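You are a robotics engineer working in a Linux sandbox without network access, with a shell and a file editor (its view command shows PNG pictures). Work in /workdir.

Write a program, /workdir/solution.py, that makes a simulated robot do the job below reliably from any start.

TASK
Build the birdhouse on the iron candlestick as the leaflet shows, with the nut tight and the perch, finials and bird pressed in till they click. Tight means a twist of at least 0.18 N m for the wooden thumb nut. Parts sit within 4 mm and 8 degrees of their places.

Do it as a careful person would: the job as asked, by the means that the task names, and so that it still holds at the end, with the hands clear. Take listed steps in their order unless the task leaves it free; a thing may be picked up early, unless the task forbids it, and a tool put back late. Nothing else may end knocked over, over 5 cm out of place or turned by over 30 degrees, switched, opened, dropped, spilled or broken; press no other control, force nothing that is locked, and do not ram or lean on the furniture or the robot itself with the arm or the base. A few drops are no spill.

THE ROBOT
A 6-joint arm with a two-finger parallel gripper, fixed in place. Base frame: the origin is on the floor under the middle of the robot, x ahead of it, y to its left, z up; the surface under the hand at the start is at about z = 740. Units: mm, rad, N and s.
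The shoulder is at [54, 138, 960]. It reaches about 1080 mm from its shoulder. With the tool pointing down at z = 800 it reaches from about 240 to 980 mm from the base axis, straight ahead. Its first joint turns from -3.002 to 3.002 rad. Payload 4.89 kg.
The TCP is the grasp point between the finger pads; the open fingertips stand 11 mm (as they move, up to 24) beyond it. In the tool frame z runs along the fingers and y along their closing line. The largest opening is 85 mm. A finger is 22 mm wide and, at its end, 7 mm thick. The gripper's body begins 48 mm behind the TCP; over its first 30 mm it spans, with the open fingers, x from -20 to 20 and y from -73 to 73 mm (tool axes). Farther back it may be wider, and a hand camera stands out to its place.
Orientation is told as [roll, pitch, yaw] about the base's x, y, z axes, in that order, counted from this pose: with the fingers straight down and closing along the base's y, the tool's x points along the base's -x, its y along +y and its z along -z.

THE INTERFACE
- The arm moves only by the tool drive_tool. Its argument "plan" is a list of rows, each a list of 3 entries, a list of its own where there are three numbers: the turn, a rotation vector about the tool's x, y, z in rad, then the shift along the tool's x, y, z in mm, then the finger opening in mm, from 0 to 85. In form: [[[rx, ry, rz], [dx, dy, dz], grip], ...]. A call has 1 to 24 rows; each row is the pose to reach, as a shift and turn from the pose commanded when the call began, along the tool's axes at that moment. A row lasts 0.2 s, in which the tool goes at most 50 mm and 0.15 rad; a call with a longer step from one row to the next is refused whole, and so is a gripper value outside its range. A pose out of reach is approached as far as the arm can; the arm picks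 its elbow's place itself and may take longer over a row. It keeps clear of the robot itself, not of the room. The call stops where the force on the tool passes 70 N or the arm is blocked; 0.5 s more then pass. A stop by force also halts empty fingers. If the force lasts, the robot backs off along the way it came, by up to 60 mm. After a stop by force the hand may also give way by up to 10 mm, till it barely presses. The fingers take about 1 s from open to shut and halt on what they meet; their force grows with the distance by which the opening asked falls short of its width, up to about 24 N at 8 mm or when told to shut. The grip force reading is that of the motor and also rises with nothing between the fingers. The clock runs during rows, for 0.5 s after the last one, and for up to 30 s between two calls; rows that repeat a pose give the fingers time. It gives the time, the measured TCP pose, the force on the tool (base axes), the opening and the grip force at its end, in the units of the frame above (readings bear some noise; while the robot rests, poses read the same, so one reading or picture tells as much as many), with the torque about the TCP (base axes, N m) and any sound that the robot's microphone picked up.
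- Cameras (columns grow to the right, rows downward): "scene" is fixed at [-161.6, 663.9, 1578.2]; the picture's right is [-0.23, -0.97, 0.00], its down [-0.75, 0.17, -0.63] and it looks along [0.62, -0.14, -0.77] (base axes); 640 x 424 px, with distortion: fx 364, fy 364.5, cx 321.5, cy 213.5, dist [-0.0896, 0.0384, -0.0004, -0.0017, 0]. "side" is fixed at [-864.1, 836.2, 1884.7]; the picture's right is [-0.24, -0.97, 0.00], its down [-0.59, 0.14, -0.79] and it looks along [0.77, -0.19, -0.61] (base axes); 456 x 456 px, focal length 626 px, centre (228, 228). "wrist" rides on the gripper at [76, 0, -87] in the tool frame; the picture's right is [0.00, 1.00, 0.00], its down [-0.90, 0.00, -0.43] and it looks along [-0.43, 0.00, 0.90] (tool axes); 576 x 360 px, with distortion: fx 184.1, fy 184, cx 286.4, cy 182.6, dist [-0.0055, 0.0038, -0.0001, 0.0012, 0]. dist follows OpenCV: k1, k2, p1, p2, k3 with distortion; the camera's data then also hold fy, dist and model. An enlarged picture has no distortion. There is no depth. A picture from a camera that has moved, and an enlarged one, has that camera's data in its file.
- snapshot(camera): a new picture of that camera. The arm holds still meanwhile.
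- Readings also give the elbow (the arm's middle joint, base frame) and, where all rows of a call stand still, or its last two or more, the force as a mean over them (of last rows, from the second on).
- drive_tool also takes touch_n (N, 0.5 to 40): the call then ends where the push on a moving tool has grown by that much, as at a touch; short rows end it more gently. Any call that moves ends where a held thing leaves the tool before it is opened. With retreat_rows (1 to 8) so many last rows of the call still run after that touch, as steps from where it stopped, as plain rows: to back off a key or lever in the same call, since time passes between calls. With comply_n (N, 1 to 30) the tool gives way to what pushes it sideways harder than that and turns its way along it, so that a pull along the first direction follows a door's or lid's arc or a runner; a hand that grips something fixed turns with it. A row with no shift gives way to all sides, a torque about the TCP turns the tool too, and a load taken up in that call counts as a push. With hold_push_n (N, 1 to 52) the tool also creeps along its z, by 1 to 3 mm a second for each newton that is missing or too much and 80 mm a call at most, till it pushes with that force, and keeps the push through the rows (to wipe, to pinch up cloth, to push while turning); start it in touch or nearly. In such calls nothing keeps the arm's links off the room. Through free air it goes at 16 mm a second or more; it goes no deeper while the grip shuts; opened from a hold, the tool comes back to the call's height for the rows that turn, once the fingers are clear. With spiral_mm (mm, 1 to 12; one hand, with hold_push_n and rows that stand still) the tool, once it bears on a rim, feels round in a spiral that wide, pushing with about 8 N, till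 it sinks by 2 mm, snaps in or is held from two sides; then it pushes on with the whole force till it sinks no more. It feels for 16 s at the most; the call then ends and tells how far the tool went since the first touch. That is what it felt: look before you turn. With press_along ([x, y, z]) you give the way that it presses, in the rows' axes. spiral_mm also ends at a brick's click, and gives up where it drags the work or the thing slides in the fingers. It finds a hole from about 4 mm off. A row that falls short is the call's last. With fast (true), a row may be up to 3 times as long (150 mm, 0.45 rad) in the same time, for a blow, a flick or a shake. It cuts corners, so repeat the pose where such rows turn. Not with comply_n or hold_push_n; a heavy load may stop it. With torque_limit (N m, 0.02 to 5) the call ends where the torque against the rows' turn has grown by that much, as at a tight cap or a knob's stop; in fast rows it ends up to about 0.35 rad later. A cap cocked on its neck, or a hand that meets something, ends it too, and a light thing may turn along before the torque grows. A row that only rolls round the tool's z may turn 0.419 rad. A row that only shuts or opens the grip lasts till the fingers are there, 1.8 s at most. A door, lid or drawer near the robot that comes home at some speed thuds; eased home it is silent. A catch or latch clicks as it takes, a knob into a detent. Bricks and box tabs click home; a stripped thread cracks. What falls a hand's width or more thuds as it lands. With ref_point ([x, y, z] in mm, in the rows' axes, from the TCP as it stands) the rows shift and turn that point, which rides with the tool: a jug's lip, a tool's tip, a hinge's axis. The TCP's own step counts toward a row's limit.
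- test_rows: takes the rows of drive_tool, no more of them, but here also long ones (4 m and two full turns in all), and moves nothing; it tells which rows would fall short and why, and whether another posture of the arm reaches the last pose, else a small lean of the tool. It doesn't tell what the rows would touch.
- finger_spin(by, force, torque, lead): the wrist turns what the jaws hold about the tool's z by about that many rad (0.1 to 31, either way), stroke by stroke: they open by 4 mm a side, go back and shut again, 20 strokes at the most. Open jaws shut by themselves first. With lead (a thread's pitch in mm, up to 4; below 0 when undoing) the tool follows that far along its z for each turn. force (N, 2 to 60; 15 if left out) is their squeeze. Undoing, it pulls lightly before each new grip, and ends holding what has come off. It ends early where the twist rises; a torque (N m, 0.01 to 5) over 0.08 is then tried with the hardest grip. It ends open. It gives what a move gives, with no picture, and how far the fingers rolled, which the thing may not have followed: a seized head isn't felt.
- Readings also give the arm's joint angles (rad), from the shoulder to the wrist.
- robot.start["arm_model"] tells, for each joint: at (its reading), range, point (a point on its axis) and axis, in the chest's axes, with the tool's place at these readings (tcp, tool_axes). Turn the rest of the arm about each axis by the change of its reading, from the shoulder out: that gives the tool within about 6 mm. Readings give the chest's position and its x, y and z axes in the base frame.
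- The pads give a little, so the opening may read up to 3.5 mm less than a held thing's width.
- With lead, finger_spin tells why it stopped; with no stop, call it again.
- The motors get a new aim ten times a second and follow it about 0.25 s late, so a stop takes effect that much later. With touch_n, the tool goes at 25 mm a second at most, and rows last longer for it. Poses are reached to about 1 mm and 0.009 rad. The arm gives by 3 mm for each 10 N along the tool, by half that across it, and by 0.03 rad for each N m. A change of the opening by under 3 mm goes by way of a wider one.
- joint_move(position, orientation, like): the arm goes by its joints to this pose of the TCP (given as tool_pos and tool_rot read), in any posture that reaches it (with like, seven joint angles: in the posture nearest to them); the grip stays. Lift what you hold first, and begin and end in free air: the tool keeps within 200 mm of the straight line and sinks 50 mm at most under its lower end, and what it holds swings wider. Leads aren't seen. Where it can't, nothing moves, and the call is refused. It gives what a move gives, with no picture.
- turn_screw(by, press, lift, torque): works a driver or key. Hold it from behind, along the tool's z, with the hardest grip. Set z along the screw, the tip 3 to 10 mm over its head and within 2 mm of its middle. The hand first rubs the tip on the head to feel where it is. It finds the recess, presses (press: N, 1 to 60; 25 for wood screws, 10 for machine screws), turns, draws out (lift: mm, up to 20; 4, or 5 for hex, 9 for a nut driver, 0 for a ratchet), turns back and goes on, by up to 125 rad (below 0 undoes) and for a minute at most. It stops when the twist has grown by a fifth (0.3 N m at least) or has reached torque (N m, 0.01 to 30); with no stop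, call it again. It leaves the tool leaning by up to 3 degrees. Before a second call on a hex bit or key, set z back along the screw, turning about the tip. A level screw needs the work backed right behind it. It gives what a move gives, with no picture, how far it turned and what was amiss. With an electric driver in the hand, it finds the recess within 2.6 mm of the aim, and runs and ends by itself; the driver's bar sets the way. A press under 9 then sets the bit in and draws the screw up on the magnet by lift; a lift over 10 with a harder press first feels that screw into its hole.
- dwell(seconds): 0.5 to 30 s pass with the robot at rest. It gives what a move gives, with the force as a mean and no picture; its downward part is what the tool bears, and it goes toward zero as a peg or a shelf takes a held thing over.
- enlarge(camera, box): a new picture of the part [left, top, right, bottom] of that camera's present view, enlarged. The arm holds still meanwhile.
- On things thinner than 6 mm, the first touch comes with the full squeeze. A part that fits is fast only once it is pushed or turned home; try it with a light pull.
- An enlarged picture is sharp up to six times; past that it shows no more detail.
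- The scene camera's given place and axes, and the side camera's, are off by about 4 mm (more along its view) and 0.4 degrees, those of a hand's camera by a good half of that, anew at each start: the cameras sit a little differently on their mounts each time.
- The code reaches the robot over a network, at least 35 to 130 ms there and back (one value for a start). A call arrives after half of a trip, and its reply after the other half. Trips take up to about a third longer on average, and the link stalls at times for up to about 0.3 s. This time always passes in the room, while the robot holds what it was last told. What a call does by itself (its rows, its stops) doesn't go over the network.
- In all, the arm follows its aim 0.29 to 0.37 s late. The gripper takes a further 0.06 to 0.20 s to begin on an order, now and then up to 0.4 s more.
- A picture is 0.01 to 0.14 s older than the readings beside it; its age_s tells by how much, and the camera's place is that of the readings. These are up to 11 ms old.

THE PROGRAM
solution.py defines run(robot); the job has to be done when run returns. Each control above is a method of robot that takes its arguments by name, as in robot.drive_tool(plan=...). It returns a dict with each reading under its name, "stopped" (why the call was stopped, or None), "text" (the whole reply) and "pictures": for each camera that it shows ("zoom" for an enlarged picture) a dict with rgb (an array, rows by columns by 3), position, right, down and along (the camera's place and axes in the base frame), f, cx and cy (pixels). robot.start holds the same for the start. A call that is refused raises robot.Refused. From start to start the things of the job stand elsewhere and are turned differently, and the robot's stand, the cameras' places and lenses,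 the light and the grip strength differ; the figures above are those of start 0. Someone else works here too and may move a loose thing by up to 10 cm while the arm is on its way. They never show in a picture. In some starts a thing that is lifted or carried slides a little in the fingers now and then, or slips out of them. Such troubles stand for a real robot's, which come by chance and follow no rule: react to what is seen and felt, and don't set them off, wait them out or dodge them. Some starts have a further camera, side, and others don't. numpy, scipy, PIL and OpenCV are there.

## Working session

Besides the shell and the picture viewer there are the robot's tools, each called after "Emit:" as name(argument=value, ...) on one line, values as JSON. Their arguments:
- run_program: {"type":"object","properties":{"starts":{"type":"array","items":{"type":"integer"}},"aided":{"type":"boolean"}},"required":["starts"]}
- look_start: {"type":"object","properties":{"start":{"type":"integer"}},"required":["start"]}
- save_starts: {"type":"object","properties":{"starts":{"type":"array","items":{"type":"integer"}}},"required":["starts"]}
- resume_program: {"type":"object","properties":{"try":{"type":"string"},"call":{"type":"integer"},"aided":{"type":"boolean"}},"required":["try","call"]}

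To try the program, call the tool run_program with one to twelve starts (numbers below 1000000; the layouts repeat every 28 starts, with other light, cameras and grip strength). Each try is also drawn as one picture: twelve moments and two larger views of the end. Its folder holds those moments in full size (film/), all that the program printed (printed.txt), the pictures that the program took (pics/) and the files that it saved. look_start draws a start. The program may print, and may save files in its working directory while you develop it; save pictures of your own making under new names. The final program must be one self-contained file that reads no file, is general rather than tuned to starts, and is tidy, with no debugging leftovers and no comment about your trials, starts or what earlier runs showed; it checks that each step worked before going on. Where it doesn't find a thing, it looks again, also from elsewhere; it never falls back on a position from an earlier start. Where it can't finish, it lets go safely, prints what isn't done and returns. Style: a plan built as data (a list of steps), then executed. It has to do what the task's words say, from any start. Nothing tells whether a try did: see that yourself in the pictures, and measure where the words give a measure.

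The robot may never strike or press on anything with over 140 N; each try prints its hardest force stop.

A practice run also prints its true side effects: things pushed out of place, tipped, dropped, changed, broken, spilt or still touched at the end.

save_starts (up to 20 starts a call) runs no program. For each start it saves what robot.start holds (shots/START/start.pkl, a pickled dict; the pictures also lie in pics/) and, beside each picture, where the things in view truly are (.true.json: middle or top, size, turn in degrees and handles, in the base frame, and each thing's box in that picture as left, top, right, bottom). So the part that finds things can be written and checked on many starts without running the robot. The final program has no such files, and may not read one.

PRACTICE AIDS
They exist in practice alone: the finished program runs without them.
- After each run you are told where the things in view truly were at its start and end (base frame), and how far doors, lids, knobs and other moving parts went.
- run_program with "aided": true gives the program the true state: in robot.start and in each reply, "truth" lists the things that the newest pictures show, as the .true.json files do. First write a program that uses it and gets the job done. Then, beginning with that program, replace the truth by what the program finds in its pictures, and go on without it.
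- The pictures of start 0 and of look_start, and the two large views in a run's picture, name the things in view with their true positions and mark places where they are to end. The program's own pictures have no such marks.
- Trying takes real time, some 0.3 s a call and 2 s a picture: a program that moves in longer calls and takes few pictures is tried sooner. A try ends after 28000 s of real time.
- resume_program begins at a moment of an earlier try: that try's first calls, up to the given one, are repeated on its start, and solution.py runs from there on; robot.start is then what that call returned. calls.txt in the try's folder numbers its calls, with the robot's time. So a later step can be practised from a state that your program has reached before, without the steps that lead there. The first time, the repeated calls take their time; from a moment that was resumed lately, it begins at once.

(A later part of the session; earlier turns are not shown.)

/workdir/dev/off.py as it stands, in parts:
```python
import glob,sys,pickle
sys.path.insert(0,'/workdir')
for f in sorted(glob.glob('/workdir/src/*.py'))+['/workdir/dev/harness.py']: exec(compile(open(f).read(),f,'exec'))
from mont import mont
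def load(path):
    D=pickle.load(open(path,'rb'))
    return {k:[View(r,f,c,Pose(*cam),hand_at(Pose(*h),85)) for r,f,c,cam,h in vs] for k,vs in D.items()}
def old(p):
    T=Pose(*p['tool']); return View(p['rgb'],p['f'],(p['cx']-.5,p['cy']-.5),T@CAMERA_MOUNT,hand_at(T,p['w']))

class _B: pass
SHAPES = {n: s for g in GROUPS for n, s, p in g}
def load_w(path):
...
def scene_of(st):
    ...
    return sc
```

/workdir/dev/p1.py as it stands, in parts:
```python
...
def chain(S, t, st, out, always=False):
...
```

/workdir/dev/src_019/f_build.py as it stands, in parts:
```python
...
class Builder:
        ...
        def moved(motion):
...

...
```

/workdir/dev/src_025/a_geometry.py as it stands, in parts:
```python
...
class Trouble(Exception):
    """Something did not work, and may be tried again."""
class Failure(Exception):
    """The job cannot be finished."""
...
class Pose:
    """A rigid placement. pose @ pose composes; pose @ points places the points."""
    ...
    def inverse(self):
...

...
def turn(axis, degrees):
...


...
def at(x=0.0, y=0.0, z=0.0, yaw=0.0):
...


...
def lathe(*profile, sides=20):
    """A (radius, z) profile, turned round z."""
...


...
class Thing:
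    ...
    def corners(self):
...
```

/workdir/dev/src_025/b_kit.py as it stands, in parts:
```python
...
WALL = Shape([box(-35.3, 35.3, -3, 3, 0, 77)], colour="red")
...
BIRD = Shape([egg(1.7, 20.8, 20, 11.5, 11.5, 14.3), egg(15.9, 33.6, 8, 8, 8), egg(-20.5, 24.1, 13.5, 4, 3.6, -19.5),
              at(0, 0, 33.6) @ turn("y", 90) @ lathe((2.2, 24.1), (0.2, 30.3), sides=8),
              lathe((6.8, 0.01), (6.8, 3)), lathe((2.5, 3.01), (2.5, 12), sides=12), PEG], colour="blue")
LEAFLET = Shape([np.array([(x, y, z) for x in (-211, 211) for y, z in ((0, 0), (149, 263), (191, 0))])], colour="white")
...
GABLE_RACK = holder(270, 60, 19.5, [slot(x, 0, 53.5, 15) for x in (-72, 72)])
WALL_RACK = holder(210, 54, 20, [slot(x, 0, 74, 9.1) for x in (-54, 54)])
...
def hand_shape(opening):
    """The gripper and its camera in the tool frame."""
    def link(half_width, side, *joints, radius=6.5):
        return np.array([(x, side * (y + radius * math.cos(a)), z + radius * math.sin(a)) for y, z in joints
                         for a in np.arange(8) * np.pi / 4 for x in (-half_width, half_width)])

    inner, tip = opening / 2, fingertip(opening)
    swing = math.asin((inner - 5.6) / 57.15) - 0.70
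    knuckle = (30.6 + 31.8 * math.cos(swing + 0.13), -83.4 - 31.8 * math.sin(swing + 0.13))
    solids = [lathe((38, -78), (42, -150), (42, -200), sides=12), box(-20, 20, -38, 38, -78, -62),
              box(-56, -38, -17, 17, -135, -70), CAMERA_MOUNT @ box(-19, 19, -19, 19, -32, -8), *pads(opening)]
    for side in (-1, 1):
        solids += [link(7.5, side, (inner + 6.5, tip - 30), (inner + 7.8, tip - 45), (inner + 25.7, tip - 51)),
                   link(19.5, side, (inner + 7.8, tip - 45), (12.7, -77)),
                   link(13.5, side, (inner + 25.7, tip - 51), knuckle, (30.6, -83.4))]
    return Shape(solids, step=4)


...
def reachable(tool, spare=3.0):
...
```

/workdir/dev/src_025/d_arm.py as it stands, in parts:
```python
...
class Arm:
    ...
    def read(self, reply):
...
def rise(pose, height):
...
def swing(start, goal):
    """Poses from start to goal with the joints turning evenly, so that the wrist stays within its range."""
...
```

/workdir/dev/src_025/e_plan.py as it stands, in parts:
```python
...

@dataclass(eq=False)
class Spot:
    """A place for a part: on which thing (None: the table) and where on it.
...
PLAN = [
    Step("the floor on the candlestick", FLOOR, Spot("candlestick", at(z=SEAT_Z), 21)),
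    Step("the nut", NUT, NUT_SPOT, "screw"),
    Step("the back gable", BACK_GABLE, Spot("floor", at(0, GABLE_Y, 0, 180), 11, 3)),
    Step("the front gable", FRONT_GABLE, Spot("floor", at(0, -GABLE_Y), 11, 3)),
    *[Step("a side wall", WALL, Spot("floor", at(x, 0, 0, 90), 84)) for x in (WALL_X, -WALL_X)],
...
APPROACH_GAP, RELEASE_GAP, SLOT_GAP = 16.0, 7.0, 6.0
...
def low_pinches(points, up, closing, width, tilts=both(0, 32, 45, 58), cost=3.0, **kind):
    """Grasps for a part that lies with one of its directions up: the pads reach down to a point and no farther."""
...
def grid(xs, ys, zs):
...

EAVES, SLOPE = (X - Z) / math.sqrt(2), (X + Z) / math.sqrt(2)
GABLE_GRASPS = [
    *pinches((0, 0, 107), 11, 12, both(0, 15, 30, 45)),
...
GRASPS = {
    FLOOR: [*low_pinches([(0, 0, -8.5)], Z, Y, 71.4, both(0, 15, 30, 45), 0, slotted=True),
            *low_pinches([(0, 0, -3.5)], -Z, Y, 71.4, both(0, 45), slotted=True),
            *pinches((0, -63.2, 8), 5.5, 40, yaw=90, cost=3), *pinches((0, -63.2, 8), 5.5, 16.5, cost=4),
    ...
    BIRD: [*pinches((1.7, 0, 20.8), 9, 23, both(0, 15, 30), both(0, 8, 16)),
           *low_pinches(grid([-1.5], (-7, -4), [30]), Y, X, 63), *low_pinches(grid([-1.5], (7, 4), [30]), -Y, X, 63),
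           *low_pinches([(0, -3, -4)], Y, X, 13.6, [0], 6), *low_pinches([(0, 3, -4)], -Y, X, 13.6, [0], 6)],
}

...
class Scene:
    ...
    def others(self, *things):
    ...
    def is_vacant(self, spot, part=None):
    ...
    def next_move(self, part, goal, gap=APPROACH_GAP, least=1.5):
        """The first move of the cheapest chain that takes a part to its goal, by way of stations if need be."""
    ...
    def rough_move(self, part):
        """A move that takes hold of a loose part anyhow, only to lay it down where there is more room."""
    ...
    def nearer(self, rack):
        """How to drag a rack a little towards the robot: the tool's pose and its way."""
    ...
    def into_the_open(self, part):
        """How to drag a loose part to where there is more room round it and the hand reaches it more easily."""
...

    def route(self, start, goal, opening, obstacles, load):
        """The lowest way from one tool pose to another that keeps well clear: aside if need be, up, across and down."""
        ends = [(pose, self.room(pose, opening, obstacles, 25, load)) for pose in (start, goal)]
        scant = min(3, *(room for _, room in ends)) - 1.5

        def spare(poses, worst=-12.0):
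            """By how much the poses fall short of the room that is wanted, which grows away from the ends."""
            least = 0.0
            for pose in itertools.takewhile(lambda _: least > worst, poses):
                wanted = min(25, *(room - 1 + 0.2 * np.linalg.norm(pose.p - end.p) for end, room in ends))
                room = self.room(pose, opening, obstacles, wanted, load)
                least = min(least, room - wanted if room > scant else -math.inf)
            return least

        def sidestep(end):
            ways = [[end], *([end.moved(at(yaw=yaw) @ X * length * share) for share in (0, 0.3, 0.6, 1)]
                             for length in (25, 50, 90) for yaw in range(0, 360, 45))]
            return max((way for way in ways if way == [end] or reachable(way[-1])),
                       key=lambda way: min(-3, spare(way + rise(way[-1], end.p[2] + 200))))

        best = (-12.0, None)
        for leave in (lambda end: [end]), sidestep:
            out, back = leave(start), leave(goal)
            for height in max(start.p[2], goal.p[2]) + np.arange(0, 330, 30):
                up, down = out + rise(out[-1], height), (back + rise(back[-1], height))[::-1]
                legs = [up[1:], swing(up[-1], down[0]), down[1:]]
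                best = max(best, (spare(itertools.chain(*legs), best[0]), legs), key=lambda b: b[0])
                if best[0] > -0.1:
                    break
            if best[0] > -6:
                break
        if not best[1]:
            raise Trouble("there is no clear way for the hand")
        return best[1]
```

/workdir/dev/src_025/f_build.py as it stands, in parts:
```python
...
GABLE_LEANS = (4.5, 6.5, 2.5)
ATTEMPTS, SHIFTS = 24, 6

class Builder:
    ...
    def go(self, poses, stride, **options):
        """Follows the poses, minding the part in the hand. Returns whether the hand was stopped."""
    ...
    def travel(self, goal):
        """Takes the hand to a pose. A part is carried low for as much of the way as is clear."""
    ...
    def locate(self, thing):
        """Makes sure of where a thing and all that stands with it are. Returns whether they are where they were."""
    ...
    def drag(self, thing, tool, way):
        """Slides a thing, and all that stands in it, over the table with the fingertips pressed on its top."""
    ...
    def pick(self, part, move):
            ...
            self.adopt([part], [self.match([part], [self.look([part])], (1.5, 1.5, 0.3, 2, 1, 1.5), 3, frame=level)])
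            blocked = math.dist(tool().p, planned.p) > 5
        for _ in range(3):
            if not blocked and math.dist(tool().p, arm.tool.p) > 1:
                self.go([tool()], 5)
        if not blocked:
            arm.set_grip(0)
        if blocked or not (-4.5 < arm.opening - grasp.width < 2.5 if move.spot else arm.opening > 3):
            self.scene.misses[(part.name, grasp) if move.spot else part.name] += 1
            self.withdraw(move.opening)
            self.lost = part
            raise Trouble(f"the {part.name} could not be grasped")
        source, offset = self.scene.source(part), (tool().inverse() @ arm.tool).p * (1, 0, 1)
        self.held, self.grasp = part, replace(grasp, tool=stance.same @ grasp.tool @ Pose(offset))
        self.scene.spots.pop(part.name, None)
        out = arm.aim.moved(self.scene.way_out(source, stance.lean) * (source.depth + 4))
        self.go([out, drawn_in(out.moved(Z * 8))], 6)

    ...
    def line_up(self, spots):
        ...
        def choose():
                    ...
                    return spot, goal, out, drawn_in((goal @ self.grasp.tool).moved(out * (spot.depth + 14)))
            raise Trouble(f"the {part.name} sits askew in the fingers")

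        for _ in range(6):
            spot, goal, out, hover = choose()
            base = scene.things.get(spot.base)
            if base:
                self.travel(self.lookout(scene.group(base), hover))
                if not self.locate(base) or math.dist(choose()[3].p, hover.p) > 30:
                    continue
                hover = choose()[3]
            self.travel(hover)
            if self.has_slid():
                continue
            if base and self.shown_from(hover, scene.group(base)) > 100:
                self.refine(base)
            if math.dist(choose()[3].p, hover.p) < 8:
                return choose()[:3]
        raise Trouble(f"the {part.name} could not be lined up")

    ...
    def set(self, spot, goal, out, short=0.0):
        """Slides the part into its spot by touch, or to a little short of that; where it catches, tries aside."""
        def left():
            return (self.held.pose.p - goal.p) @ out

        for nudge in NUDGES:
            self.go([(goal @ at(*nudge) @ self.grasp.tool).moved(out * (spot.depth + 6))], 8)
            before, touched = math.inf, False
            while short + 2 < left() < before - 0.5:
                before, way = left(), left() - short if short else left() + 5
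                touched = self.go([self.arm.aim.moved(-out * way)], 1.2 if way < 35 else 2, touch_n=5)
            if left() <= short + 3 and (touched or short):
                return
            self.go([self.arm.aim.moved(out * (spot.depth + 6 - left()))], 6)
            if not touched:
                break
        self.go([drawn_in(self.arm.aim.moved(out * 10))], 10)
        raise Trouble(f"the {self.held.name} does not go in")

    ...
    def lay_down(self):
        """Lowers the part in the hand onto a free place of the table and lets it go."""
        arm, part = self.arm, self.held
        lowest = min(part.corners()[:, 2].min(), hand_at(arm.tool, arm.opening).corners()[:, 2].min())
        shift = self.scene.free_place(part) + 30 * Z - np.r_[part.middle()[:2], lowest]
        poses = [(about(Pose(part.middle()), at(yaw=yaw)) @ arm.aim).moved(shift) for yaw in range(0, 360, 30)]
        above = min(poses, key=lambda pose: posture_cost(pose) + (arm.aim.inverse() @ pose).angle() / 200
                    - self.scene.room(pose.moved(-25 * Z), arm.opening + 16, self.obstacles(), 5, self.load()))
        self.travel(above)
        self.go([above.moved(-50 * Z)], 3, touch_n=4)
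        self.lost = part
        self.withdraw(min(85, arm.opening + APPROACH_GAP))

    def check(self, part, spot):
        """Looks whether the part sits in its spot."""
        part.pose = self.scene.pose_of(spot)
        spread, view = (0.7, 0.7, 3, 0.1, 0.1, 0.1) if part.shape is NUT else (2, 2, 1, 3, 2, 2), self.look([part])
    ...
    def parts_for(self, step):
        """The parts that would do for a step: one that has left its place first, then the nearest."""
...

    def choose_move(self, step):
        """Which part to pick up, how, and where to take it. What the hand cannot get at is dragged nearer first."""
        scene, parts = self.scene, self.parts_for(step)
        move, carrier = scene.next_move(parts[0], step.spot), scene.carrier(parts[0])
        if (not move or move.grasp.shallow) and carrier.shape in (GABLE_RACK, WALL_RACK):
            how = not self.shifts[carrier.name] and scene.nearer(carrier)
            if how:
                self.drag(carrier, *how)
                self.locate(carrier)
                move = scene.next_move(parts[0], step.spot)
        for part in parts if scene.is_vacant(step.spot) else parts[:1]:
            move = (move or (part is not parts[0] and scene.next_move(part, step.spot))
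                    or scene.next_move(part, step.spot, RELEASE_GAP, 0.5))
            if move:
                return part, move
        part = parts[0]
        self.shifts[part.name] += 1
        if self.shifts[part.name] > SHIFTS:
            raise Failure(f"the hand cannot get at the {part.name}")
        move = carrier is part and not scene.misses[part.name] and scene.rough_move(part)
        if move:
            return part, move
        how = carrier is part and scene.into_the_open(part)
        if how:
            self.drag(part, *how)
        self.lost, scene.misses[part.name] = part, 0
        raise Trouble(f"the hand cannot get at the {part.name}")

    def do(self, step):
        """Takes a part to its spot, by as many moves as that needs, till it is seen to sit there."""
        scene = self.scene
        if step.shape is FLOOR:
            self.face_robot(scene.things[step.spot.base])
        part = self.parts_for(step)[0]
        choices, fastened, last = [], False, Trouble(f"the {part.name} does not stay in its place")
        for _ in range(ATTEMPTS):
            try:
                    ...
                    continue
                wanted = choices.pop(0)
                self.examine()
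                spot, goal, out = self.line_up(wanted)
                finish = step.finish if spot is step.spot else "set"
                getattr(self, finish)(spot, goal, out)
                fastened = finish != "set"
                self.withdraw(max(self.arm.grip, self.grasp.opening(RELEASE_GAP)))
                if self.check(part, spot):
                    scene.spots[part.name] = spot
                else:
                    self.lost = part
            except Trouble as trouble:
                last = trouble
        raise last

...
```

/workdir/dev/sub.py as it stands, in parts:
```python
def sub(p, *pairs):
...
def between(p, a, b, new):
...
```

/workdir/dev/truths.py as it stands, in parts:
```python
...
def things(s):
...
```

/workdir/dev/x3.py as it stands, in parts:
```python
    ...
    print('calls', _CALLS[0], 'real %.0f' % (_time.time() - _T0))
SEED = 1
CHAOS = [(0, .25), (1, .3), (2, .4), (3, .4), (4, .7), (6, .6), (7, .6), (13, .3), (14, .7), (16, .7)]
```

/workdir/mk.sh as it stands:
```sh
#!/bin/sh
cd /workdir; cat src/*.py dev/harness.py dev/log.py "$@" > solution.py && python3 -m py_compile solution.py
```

```bash
cd /workdir; cat > /tmp/e1.py <<'EOF'
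exec(open('dev/sub.py').read())
K, P, B = 'src/b_kit.py', 'src/e_plan.py', 'src/f_build.py'
sub(K, '''    for side in (-1, 1):
        solids += [link(7.5, side, (inner + 6.5, tip - 30), (inner + 7.8, tip - 45), (inner + 25.7, tip - 51)),
''', '''    for side in (-1, 1):
        backing = [(x, side * (inner + y), tip - z) for x in (-7.5, 7.5)
                   for y, z in ((6.6, 5.7), (11.4, 5.9), (13.2, 9), (13.4, 45), (6.6, 45))]
        solids += [np.array(backing), link(7.5, side, (inner + 7.8, tip - 42), (inner + 25.7, tip - 51)),
''', '''              at(0, 0, 33.6) @ turn("y", 90) @ lathe((2.2, 24.1), (0.2, 30.3), sides=8),
''', '')
sub(P, 'low_pinches([(0, 0, -8.5)], Z, Y, 71.4', 'low_pinches([(0, 0, -6)], Z, Y, 71.4',
    'low_pinches([(0, 0, -3.5)], -Z, Y, 71.4', 'low_pinches([(0, 0, -6)], -Z, Y, 71.4',
    '''           *low_pinches(grid([-1.5], (-7, -4), [30]), Y, X, 63), *low_pinches(grid([-1.5], (7, 4), [30]), -Y, X, 63),
           *low_pinches([(0, -3, -4)], Y, X, 13.6, [0], 6), *low_pinches([(0, 3, -4)], -Y, X, 13.6, [0], 6)],
''', '''           *[g for s in (-1, 1) for g in low_pinches(grid([-4.7], (-7 * s, -4.5 * s), [31.5]), s * Y, SPINE, 57.4)],
           *[g for s in (-1, 1) for g in low_pinches([(0, -3 * s, -4)], s * Y, X, 13.6, [0], 6)]],
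''', '''EAVES, SLOPE = (X - Z) / math.sqrt(2), (X + Z) / math.sqrt(2)
''', '''EAVES, SLOPE, SPINE = (turn("y", angle) @ X for angle in (45, -45, -5.8))
''')
between(P, '    def route(self', None, '''    def route(self, start, goal, opening, obstacles, load):
        """The way from one tool pose to another, in legs: out of a cramped place if need be, up, across and down."""
        def room(pose, far=25):
            return self.room(pose, opening, obstacles, far, load)

        spare, legs = arch(start, goal, room)
        if spare < -6:
            out, back = way_up(start, room), way_up(goal, room)
            better, middle = arch(out[-1], back[-1], room)
            legs = [out[1:], *middle, back[-2::-1]] if better > spare else legs
        if not legs:
            raise Trouble("there is no clear way for the hand")
        return legs


def arch(start, goal, room):
    """The lowest way up, across and down that keeps clear, and how far it falls short of the room that is wanted.

    The room that is wanted grows with the distance from the ends.
    """
    ends = [(pose, room(pose)) for pose in (start, goal)]
    scant, best = min(3, *(gap for _, gap in ends)) - 1.5, (-12.0, [])
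    for height in max(start.p[2], goal.p[2]) + np.arange(0, 330, 30):
        up, down = [start, *rise(start, height)], [goal, *rise(goal, height)][::-1]
        legs, spare = [up[1:], swing(up[-1], down[0]), down[1:]], 0.0
        for pose in itertools.takewhile(lambda _: spare > best[0], itertools.chain(*legs)):
            wanted = min(25, *(gap - 1 + 0.2 * math.dist(pose.p, end.p) for end, gap in ends))
            gap = room(pose, wanted)
            spare = min(spare, gap - wanted if gap > scant else -math.inf)
        best = max(best, (spare, legs), key=lambda b: b[0])
        if best[0] > -0.1:
            break
    return best


def way_up(end, room):
    """Short steps from a pose, always to the roomiest place yet reached, till the hand can rise freely."""
    scant, ways, tried = min(3, room(end)) - 1.5, {(0, 0, 0): (0.0, [end])}, {(0, 0, 0)}
    while ways and len(tried) < 900:
        cell = max(ways, key=lambda c: ways[c][0])
        way = ways.pop(cell)[1]
        if all(room(pose, 16) >= 16 for pose in (way[-1], *rise(way[-1], end.p[2] + 220))):
            return way
        for near in {tuple(np.add(cell, step)) for step in grid((-1, 0, 1), (-1, 0, 1), (0, 1))} - tried:
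            tried.add(near)
            pose = end.moved(8 * np.array(near))
            gap = room(pose) if reachable(pose) else scant
            if gap > scant:
                ways[near] = (gap + 0.5 * near[2], way + [pose])
    return [end]


''') if 0 else None
EOF
cat dev/sub.py
```

```text
def sub(p, *pairs):
    s=open(p).read()
    for a,b in zip(pairs[::2],pairs[1::2]):
        assert s.count(a)==1,(p,a,s.count(a))
        s=s.replace(a,b)
    open(p,'w').write(s)
def between(p, a, b, new):
    s=open(p).read(); i=s.index(a); j=s.index(b,i); open(p,'w').write(s[:i]+new+s[j:])
```

```bash
cd /workdir; cat > /tmp/e1.py <<'EOF'
exec(open('dev/sub.py').read())
K, P, B = 'src/b_kit.py', 'src/e_plan.py', 'src/f_build.py'
sub(K, '''    for side in (-1, 1):
        solids += [link(7.5, side, (inner + 6.5, tip - 30), (inner + 7.8, tip - 45), (inner + 25.7, tip - 51)),
''', '''    for side in (-1, 1):
        backing = [(x, side * (inner + y), tip - z) for x in (-7.5, 7.5)
                   for y, z in ((6.6, 5.7), (11.4, 5.9), (13.2, 9), (13.4, 45), (6.6, 45))]
        solids += [np.array(backing), link(7.5, side, (inner + 7.8, tip - 42), (inner + 25.7, tip - 51)),
''', '''              at(0, 0, 33.6) @ turn("y", 90) @ lathe((2.2, 24.1), (0.2, 30.3), sides=8),
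''', '')
sub(P, 'low_pinches([(0, 0, -8.5)], Z, Y, 71.4', 'low_pinches([(0, 0, -6)], Z, Y, 71.4',
    'low_pinches([(0, 0, -3.5)], -Z, Y, 71.4', 'low_pinches([(0, 0, -6)], -Z, Y, 71.4',
    '''           *low_pinches(grid([-1.5], (-7, -4), [30]), Y, X, 63), *low_pinches(grid([-1.5], (7, 4), [30]), -Y, X, 63),
           *low_pinches([(0, -3, -4)], Y, X, 13.6, [0], 6), *low_pinches([(0, 3, -4)], -Y, X, 13.6, [0], 6)],
''', '''           *[g for s in (-1, 1) for g in low_pinches(grid([-4.7], (-7 * s, -4.5 * s), [31.5]), s * Y, SPINE, 57.4)],
           *[g for s in (-1, 1) for g in low_pinches([(0, -3 * s, -4)], s * Y, X, 13.6, [0], 6)]],
''', '''EAVES, SLOPE = (X - Z) / math.sqrt(2), (X + Z) / math.sqrt(2)
''', '''EAVES, SLOPE, SPINE = (turn("y", angle) @ X for angle in (45, -45, -5.8))
''', '''@dataclass
class Stance:''', '''def arch(start, goal, room):
    """The lowest way up, across and down that keeps clear, and how far it falls short of the room that is wanted.

    The room that is wanted grows with the distance from the ends.
    """
    ends = [(pose, room(pose)) for pose in (start, goal)]
    scant, best = min(3, *(gap for _, gap in ends)) - 1.5, (-12.0, [])
    for height in max(start.p[2], goal.p[2]) + np.arange(0, 330, 30):
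        up, down = [start, *rise(start, height)], [goal, *rise(goal, height)][::-1]
        legs, spare = [up[1:], swing(up[-1], down[0]), down[1:]], 0.0
        for pose in itertools.takewhile(lambda _: spare > best[0], itertools.chain(*legs)):
            wanted = min(25, *(gap - 1 + 0.2 * math.dist(pose.p, end.p) for end, gap in ends))
            gap = room(pose, wanted)
            spare = min(spare, gap - wanted if gap > scant else -math.inf)
        best = max(best, (spare, legs), key=lambda b: b[0])
        if best[0] > -0.1:
            break
    return best


def way_up(end, room):
    """Short steps from a pose, always on from the roomiest place yet reached, till the hand can rise freely."""
    scant, ways, tried = min(3, room(end)) - 1.5, {(0, 0, 0): (0.0, [end])}, {(0, 0, 0)}
    while ways and len(tried) < 900:
        cell = max(ways, key=lambda c: ways[c][0])
        way = ways.pop(cell)[1]
        if all(room(pose, 16) >= 16 for pose in (way[-1], *rise(way[-1], end.p[2] + 220))):
            return way
        for near in {tuple(np.add(cell, step)) for step in grid((-1, 0, 1), (-1, 0, 1), (0, 1))} - tried:
            tried.add(near)
            pose = end.moved(8 * np.array(near))
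            gap = room(pose) if reachable(pose) else scant
            if gap > scant:
                ways[near] = (gap + 0.5 * near[2], way + [pose])
    return [end]


@dataclass
class Stance:''')
s = open(P).read(); s = s[:s.index('    def route(self')] + '''    def route(self, start, goal, opening, obstacles, load):
        """The way from one tool pose to another, in legs: out of a cramped place if need be, up, across and down."""
        def room(pose, far=25):
            return self.room(pose, opening, obstacles, far, load)

        spare, legs = arch(start, goal, room)
        if spare < -6:
            out, back = way_up(start, room), way_up(goal, room)
            better, middle = arch(out[-1], back[-1], room)
            legs = [out[1:], *middle, back[-2::-1]] if better > spare else legs
        if not legs:
            raise Trouble("there is no clear way for the hand")
        return legs


'''
open(P, 'w').write(s)
sub(B, '''                if not self.locate(base) or math.dist(choose()[3].p, hover.p) > 30:
                    continue
''', '''                self.locate(base)
                if math.dist(choose()[3].p, hover.p) > 30:
                    continue
''', '''            self.scene.misses[(part.name, grasp) if move.spot else part.name] += 1
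''', '''            self.scene.misses.update({(part.name, grasp): 1, part.name: 1 if move.spot else MISSES + 1})
''', 'ATTEMPTS, SHIFTS = 24, 6', 'ATTEMPTS, SHIFTS, MISSES = 30, 8, 2',
'''            if left() <= short + 3 and (touched or short):''', '''            if left() <= short + 3 and (touched or short or not spot.base):''',
'''        self.travel(above)
        self.go([above.moved(-50 * Z)], 3, touch_n=4)
        self.lost = part
''', '''        try:
            self.travel(above)
        except Trouble:
            self.scene.misses[part.name] += MISSES + 1
        if self.held:
            self.go([arm.aim.moved(Z * (self.scene.table - 10 - part.corners()[:, 2].min()))], 3, touch_n=4)
        self.lost = part
''', '''        """Lowers the part in the hand onto a free place of the table and lets it go."""''',
'''        """Lowers the part in the hand onto a free place of the table, or else where it is, and lets it go."""''',
'''                if self.check(part, spot):
                    scene.spots[part.name] = spot
''', '''                scene.misses[part.name] = 0
                if spot.base and self.check(part, spot):
                    scene.spots[part.name] = spot
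''')
between(B, '    def choose_move(self', '    def do(self', '''    def choose_move(self, step):
        """Which part to pick up, how, and where to take it. What the hand cannot get at is shifted first."""
        scene, parts = self.scene, self.parts_for(step)
        part, carrier = parts[0], scene.carrier(parts[0])
        baffling = carrier is part and scene.misses[part.name] >= MISSES
        move = None if baffling else scene.next_move(part, step.spot)
        if (not move or move.grasp.shallow) and carrier.shape in (GABLE_RACK, WALL_RACK):
            how = not self.shifts[carrier.name] and scene.nearer(carrier)
            if how:
                self.drag(carrier, *how)
                self.locate(carrier)
                move = scene.next_move(part, step.spot)
        for other in (parts if scene.is_vacant(step.spot) else parts[:1])[baffling:]:
            move = (move or (other is not part and scene.next_move(other, step.spot))
                    or scene.next_move(other, step.spot, RELEASE_GAP, 0.5))
            if move:
                return other, move
        self.shifts[part.name] += 1
        if self.shifts[part.name] > SHIFTS:
            raise Failure(f"the hand cannot get at the {part.name}")
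        move = carrier is part and scene.misses[part.name] <= MISSES and scene.rough_move(part)
        if move:
            return part, move
        how = carrier is part and scene.into_the_open(part)
        if how:
            self.drag(part, *how)
        self.lost, scene.misses[part.name] = part, 0
        raise Trouble(f"the hand cannot get at the {part.name}")

''')
EOF
python3 /tmp/e1.py; cat dev/p1.py; cat dev/p3.py; cat dev/p4.py
```

```text
exec(open('/workdir/dev/off.py').read())
def desc(m):
    g=m.grasp; z=g.tool.R[:,2]; y=g.tool.R[:,1]
    return '%.1f off%.0f lean%.0f w%.0f play%.0f'%(m.cost,math.degrees(math.acos(min(1,-z[2]))),math.degrees(math.asin(y[2])),g.width,m.stance.lean.angle())
def fresh(s):
    S=Scene(740.4); S.things=seeds(s); Builder.face_robot(None,S.things['candlestick'])
    S.area = np.array([t.middle()[:2] for t in S.things.values() if t.name not in HOMES and t.name != 'leaflet']); return S
def chain(S, t, st, out, always=False):
    for k in range(6):
        m=S.next_move(t,st.spot)
        if not m: out.append(t.name+" NONE"); break
        if always or m.cost>3 or m.spot is not st.spot: out.append(f'{t.name}{"" if m.spot is st.spot else " via "+(m.spot.base or str(m.spot.pose.R[2].round(1)))}: '+desc(m))
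        t.pose=S.pose_of(m.spot); S.spots[t.name]=m.spot
        if m.spot is st.spot: break
    t.pose=S.pose_of(st.spot); S.spots[t.name]=st.spot
if __name__ == '__main__':
  for name, sh in SHAPES.items():
    if sh in GRASPS and name[-1] not in '23456': print(name, len(GRASPS[sh]), len(grasps_of(sh)), [tuple(r.R[2].round(1).tolist()) for r in rests(sh)])
  for s in map(int,sys.argv[1:]):
    S=fresh(s); done=set(); out=[]; t0=_time.time()
    for st in PLAN:
        t=min([t for t in S.things.values() if t.shape is st.shape and t.name not in done],key=lambda t:polar(t.pose.p)[0])
        chain(S, t, st, out); done.add(t.name)
    print(s,'t%.0f'%(_time.time()-t0),' | '.join(out),flush=True)
__name__='x'
exec(open('/workdir/dev/p1.py').read())
rng=np.random.default_rng(int(sys.argv[1]))
stats=collections.defaultdict(list)
def solve(S,t,spot):
    out=[]
    for n in range(8):
        m=S.next_move(t,spot) or S.next_move(t,spot,RELEASE_GAP,0.5)
        if not m:
            how=S.into_the_open(t)
            if not how: out.append('NONE'); return out
            out.append('drag %s'%how[1][:2].round()); t.pose=t.pose.moved(how[1]); continue
        out.append(desc(m)+('' if m.spot is spot else '>'+(m.spot.base or 'T'+str(m.spot.pose.R[2].round(1)))))
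        t.pose=S.pose_of(m.spot); S.spots[t.name]=m.spot
        if m.spot is spot: return out
    return out+['NONE']
for s in map(int,sys.argv[2:]):
    S=fresh(s); done=set()
    for k,st in enumerate(PLAN):
        t=min([t for t in S.things.values() if t.shape is st.shape and t.name not in done],key=lambda t:polar(t.pose.p)[0])
        home=t.pose
        if k in (2,4,6,7,14,16):
          for ri,r in enumerate(rests(t.shape)[:2 if k in (2,16) else 1]):
            for _ in range(200):
                p=home.p[:2]+rng.normal(0,45,2)
                t.pose=at(*p,S.table,home.yaw()+rng.normal(0,25)+180*rng.integers(2) if k<6 else rng.uniform(0,360))@r
                if S.space([t],Pose(),1)>=0.9: break
            else: continue
            S.spots[t.name]=None; t0=_time.time(); gap=S.space([t],Pose(),30); rad=polar(t.middle())[0]
            out=solve(S,t,st.spot)
            stats[t.name.rstrip(' 123456'),tuple(r.R[2].round(1).tolist())].append(len(out) if out[-1]!='NONE' else 0)
            if out[-1]=='NONE' or _time.time()-t0>25 or len(out)>2: print(s,t.name,r.R[2].round(1),'gap %.0f rad %.0f t%.0f'%(gap,rad,_time.time()-t0),out,flush=True)
        t.pose=S.pose_of(st.spot); S.spots[t.name]=st.spot; done.add(t.name)
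for k,v in stats.items(): print(k,v)
__name__='x'
exec(open('/workdir/dev/p1.py').read())
# how low each grasp's hand comes for each rest, on a bare table
for name in sys.argv[1:]:
    sh=SHAPES[name]
    for r in rests(sh):
        rows=[]
        for g in grasps_of(sh):
            for same in SYMMETRIES[sh][:12]:
                T=r@same@g.tool
                if T.R[2,2]<0.2:
                    low=min(hand_at(T,w).corners()[:,2].min() for w in (g.width,g.opening(16)))
                    rows.append((round(low,1),round(g.width),round(math.degrees(math.acos(-T.R[2,2]))),round(g.cost,1)))
        rows=sorted(set(rows),reverse=True)
        print(name,r.R[2].round(2),'z %.1f'%r.p[2],[x for x in rows if x[0]>0][:14],len(rows))
```

```bash
cd /workdir; cat > /tmp/e2.py <<'EOF'
exec(open('dev/sub.py').read())
B = 'src/f_build.py'
sub(B, '''                scene.misses[part.name] = 0
                if spot.base and''', '''                if spot.base and''',
'''        except Trouble:
            self.scene.misses[part.name] += MISSES + 1
        if self.held:
            self.go([arm.aim.moved(Z * (self.scene.table - 10 - part.corners()[:, 2].min()))], 3, touch_n=4)
''', '''        except Trouble:
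            if not self.held:
                raise
            self.scene.misses[part.name] = MISSES + 1
        self.go([arm.aim.moved(Z * (self.scene.table - 10 - part.corners()[:, 2].min()))], 3, touch_n=4)
''', '''        self.scene.spots.pop(part.name, None)
''', '''        self.scene.spots[part.name], self.scene.misses[part.name] = None, 0
''')
EOF
python3 /tmp/e2.py
cat > dev/p6.py <<'EOF'
exec(open('/workdir/dev/off.py').read())
import time
v, T, st = load_w('/workdir/runs/025_start4/w0805.pkl'); sc = scene_of(st); part = sc.things['picket 6']
t0 = time.time()
print(sc.next_move(part, PLAN[7].spot), sc.next_move(part, PLAN[7].spot, RELEASE_GAP, 0.5), time.time() - t0)
m = sc.rough_move(part); print(m and m.grasp.width); how = sc.into_the_open(part); print(how and (how[0].p, how[1]), time.time() - t0)
v, T, st = load_w('/workdir/runs/025_start5/w0431.pkl'); sc = scene_of(st); part = sc.things['wall 2']
tool = v.hand.pose.moved(Z * 11); load = (WALL, v.hand.pose.inverse() @ part.pose); obst = sc.others(part)
t0 = time.time()
legs = sc.route(tool, Pose((450, 450, 860), tool.R), 70, obst, load)
print(time.time() - t0, [[(p.p - tool.p).round().tolist() for p in leg] for leg in legs[:1]], [round(float(sc.room(p, 70, obst, 25, load)), 1) for leg in legs for p in leg])
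EOF
python3 dev/p6.py; python3 dev/p4.py bird
```

```text
None None 0.8785533905029297
None
(array([678.09, 340.08, 778.36]), array([30.  , 51.96,  0.  ])) 10.319406270980835
2.4402902126312256 [[[8.0, 8.0, 8.0], [16.0, 16.0, 16.0], [24.0, 16.0, 24.0], [32.0, 24.0, 24.0], [40.0, 32.0, 24.0], [48.0, 24.0, 24.0], [56.0, 16.0, 32.0], [64.0, 8.0, 40.0], [72.0, 8.0, 48.0], [72.0, 0.0, 56.0], [72.0, 0.0, 64.0], [72.0, 0.0, 72.0], [64.0, 8.0, 80.0], [64.0, 8.0, 88.0]]] [9.8, 13.2, 14.5, 13.3, 14.6, 11.8, 8.6, 5.3, 10.9, 8.9, 11.9, 11.9, 14.5, 19.7, 25.0, 25.0, 25.0, 25.0, 25.0, 25.0, 25.0, 25.0, 25.0, 25.0, 25.0, 25.0, 25.0, 25.0, 25.0, 25.0, 25.0]
bird [ 0.05 -0.98 -0.19] z 15.0 [(np.float64(10.8), 14, 11, 6.0), (np.float64(3.3), 57, 56, 5.2), (np.float64(3.3), 57, 47, 6.2), (np.float64(3.3), 57, 43, 4.3), (np.float64(3.3), 57, 34, 5.2), (np.float64(3.2), 57, 21, 4.3), (np.float64(1.9), 57, 11, 3.5), (np.float64(0.9), 57, 56, 4.7), (np.float64(0.9), 57, 47, 5.7), (np.float64(0.9), 57, 43, 3.8), (np.float64(0.8), 57, 34, 4.7), (np.float64(0.7), 57, 21, 3.8)] 34
bird [ 0.05  0.98 -0.19] z 15.0 [(np.float64(10.8), 14, 11, 6.0), (np.float64(3.3), 57, 56, 5.2), (np.float64(3.3), 57, 47, 6.2), (np.float64(3.3), 57, 43, 4.3), (np.float64(3.3), 57, 34, 5.2), (np.float64(3.2), 57, 21, 4.3), (np.float64(1.9), 57, 11, 3.5), (np.float64(0.9), 57, 56, 4.7), (np.float64(0.9), 57, 47, 5.7), (np.float64(0.9), 57, 43, 3.8), (np.float64(0.8), 57, 34, 4.7), (np.float64(0.7), 57, 21, 3.8)] 34
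bird [-0.12 -0.96  0.24] z 6.5 [(np.float64(7.1), 57, 60, 5.2), (np.float64(7.1), 57, 47, 4.3), (np.float64(7.1), 57, 43, 6.2), (np.float64(7.1), 57, 31, 5.2), (np.float64(6.8), 57, 18, 4.3), (np.float64(5.3), 57, 16, 3.5), (np.float64(4.7), 57, 60, 4.7), (np.float64(4.7), 57, 47, 3.8), (np.float64(4.7), 57, 43, 5.7), (np.float64(4.7), 57, 31, 4.7), (np.float64(4.4), 57, 18, 3.8), (np.float64(2.9), 57, 16, 3.0)] 44
bird [-0.12  0.96  0.24] z 6.5 [(np.float64(7.1), 57, 60, 5.2), (np.float64(7.1), 57, 47, 4.3), (np.float64(7.1), 57, 43, 6.2), (np.float64(7.1), 57, 31, 5.2), (np.float64(6.8), 57, 18, 4.3), (np.float64(5.3), 57, 16, 3.5), (np.float64(4.7), 57, 60, 4.7), (np.float64(4.7), 57, 47, 3.8), (np.float64(4.7), 57, 43, 5.7), (np.float64(4.7), 57, 31, 4.7), (np.float64(4.4), 57, 18, 3.8), (np.float64(2.9), 57, 16, 3.0)] 44
bird [-0.88  0.13  0.46] z 8.6 [(np.float64(4.5), 23, 32, 1.7), (np.float64(4.3), 23, 62, 2.0), (np.float64(3.4), 23, 47, 1.2), (np.float64(3.1), 23, 62, 1.0), (np.float64(3.1), 23, 47, 2.2), (np.float64(2.9), 23, 33, 2.7), (np.float64(2.5), 23, 33, 0.7), (np.float64(1.7), 23, 48, 0.2), (np.float64(1.6), 23, 63, 0.0), (np.float64(0.1), 23, 64, 1.0)] 65
```

```bash
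cd /workdir; (timeout 550 python3 dev/p1.py 0 1 2 3 4 5 6 > /tmp/p1a.txt 2>&1 &) ; timeout 550 python3 dev/p1.py 7 8 9 10 11 12 13 > /tmp/p1b.txt 2>&1; sleep 5; cat /tmp/p1a.txt | cut -c1-420; tail -7 /tmp/p1b.txt | cut -c1-420
```

```text
front gable 356 302 [(0.0, 1.0, 0.0), (-0.0, -1.0, 0.0), (-1.0, 0.0, 0.0), (1.0, 0.0, 0.0), (-0.7, 0.0, -0.7), (0.7, 0.0, -0.7), (0.0, 0.0, 1.0)]
back gable 356 302 [(0.0, 1.0, 0.0), (-0.0, -1.0, 0.0), (-1.0, 0.0, 0.0), (1.0, 0.0, 0.0), (-0.7, 0.0, -0.7), (0.7, 0.0, -0.7), (0.0, 0.0, 1.0)]
wall 1 210 210 [(-0.0, -1.0, 0.0), (-1.0, 0.0, 0.0), (0.0, 0.0, 1.0)]
floor 32 32 [(0.0, 0.0, 1.0), (-0.0, -0.1, -1.0), (-1.0, 0.0, 0.0), (1.0, 0.0, 0.0), (0.0, 1.0, 0.0), (-0.0, -1.0, 0.0)]
roof 44 44 [(0.8, 0.0, -0.6), (-0.0, 0.0, -1.0), (0.0, 0.0, 1.0), (-0.0, -1.0, 0.0)]
picket 1 170 170 [(-0.0, -1.0, 0.0), (-1.0, 0.0, 0.0), (0.0, 0.0, 1.0)]
perch 40 38 [(1.0, -0.0, 0.0), (0.1, -0.0, -1.0), (0.0, 0.0, 1.0)]
finial 1 42 42 [(1.0, -0.0, 0.0), (0.0, 0.0, 1.0)]
bird 110 110 [(0.0, -1.0, -0.2), (0.0, 1.0, -0.2), (-0.1, -1.0, 0.2), (-0.1, 1.0, 0.2), (-0.9, 0.1, 0.5)]
nut 30 30 [(0.0, 0.0, 1.0), (-0.0, 0.0, -1.0), (1.0, -0.0, -0.0)]
0 t8 picket 1: 3.1 off25 lean-0 w6 play0 | picket 4: 3.1 off25 lean-0 w6 play0
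1 t9 back gable via floor: 7.0 off20 lean-20 w14 play0 | front gable: 6.7 off20 lean-20 w14 play0 | picket 1: 3.0 off25 lean0 w6 play0 | picket 4: 3.1 off25 lean-0 w6 play0
2 t8 picket 1: 3.1 off25 lean-0 w6 play0 | picket 2: 3.2 off25 lean-0 w6 play0
3 t6 back gable: 6.1 off15 lean15 w13 play0 | front gable: 6.3 off25 lean-14 w13 play0 | picket 1: 3.0 off25 lean0 w6 play0 | picket 4: 3.1 off25 lean-0 w6 play0
4 t6 picket 4: 3.1 off25 lean-0 w6 play0
5 t6 back gable: 3.8 off45 lean0 w12 play0 | picket 4: 3.0 off25 lean0 w6 play0
6 t6 back gable: 6.7 off25 lean-14 w13 play0 | front gable: 8.5 off32 lean-23 w14 play0 | picket 1: 3.0 off25 lean-0 w6 play0 | picket 4: 3.2 off25 lean-0 w6 play0
7 t8 back gable: 8.7 off32 lean23 w14 play0 | front gable: 6.9 off20 lean-20 w14 play0 | picket 1: 3.0 off25 lean-0 w6 play0 | picket 4: 3.2 off25 lean-0 w6 play0
8 t10 back gable via floor: 3.6 off45 lean0 w12 play0 | picket 1: 3.0 off25 lean0 w6 play0 | picket 4: 3.1 off25 lean-0 w6 play0
9 t7 back gable: 7.1 off41 lean8 w13 play0 | front gable: 3.9 off30 lean0 w12 play3 | picket 1: 3.1 off25 lean0 w6 play0 | picket 4: 3.2 off25 lean-0 w6 play0
10 t6 back gable: 6.3 off25 lean-14 w13 play0 | front gable: 4.9 off10 lean-10 w13 play0 | picket 1: 3.1 off25 lean0 w6 play0 | picket 4: 3.2 off25 lean-0 w6 play0
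11 t6 picket 1: 3.1 off25 lean0 w6 play0 | picket 2: 3.2 off25 lean0 w6 play0
12 t5 picket 1: 3.1 off25 lean-0 w6 play0 | picket 2: 3.2 off25 lean-0 w6 play0
13 t7 back gable via floor: 2.8 off30 lean0 w12 play3 | picket 1: 3.1 off25 lean-0 w6 play0 | picket 4: 3.2 off25 lean-0 w6 play0
```

```bash
cd /workdir; cp -r src dev/src_026; python3 - <<'EOF'
s = open('dev/x3.py').read()
s = s[:s.index('SEED = 1')] + '''SEED = 2; _CAP[0] = 4000
CHAOS = [(0, .05), (1, .05), (2, .1), (3, .1), (4, .2), (5, .25), (6, .2), *[(k, .55) for k in range(7, 13)], (13, .05), (14, .25), (15, .25), (16, 1)]
import cProfile as _cp
_run3 = run
def run(robot):
    if int(abs(np.sum(robot.start['pictures']['scene']['position'])) * 10) % 3: return _run3(robot)
    p = _cp.Profile(_time.process_time); p.runcall(_run3, robot); p.dump_stats('prof.out')
'''
s = s.replace("p = _cp.Profile(_time.process_time)", "p = _cp.Profile()")
open('dev/x3.py', 'w').write(s)
EOF
./mk.sh dev/x3.py; (for i in $(seq 1 12); do sleep 150; top -b -n 1 | sed -n '1p;3p;8,19p'; done > /tmp/top.txt 2>&1 &)
```

```text
(no output)
```

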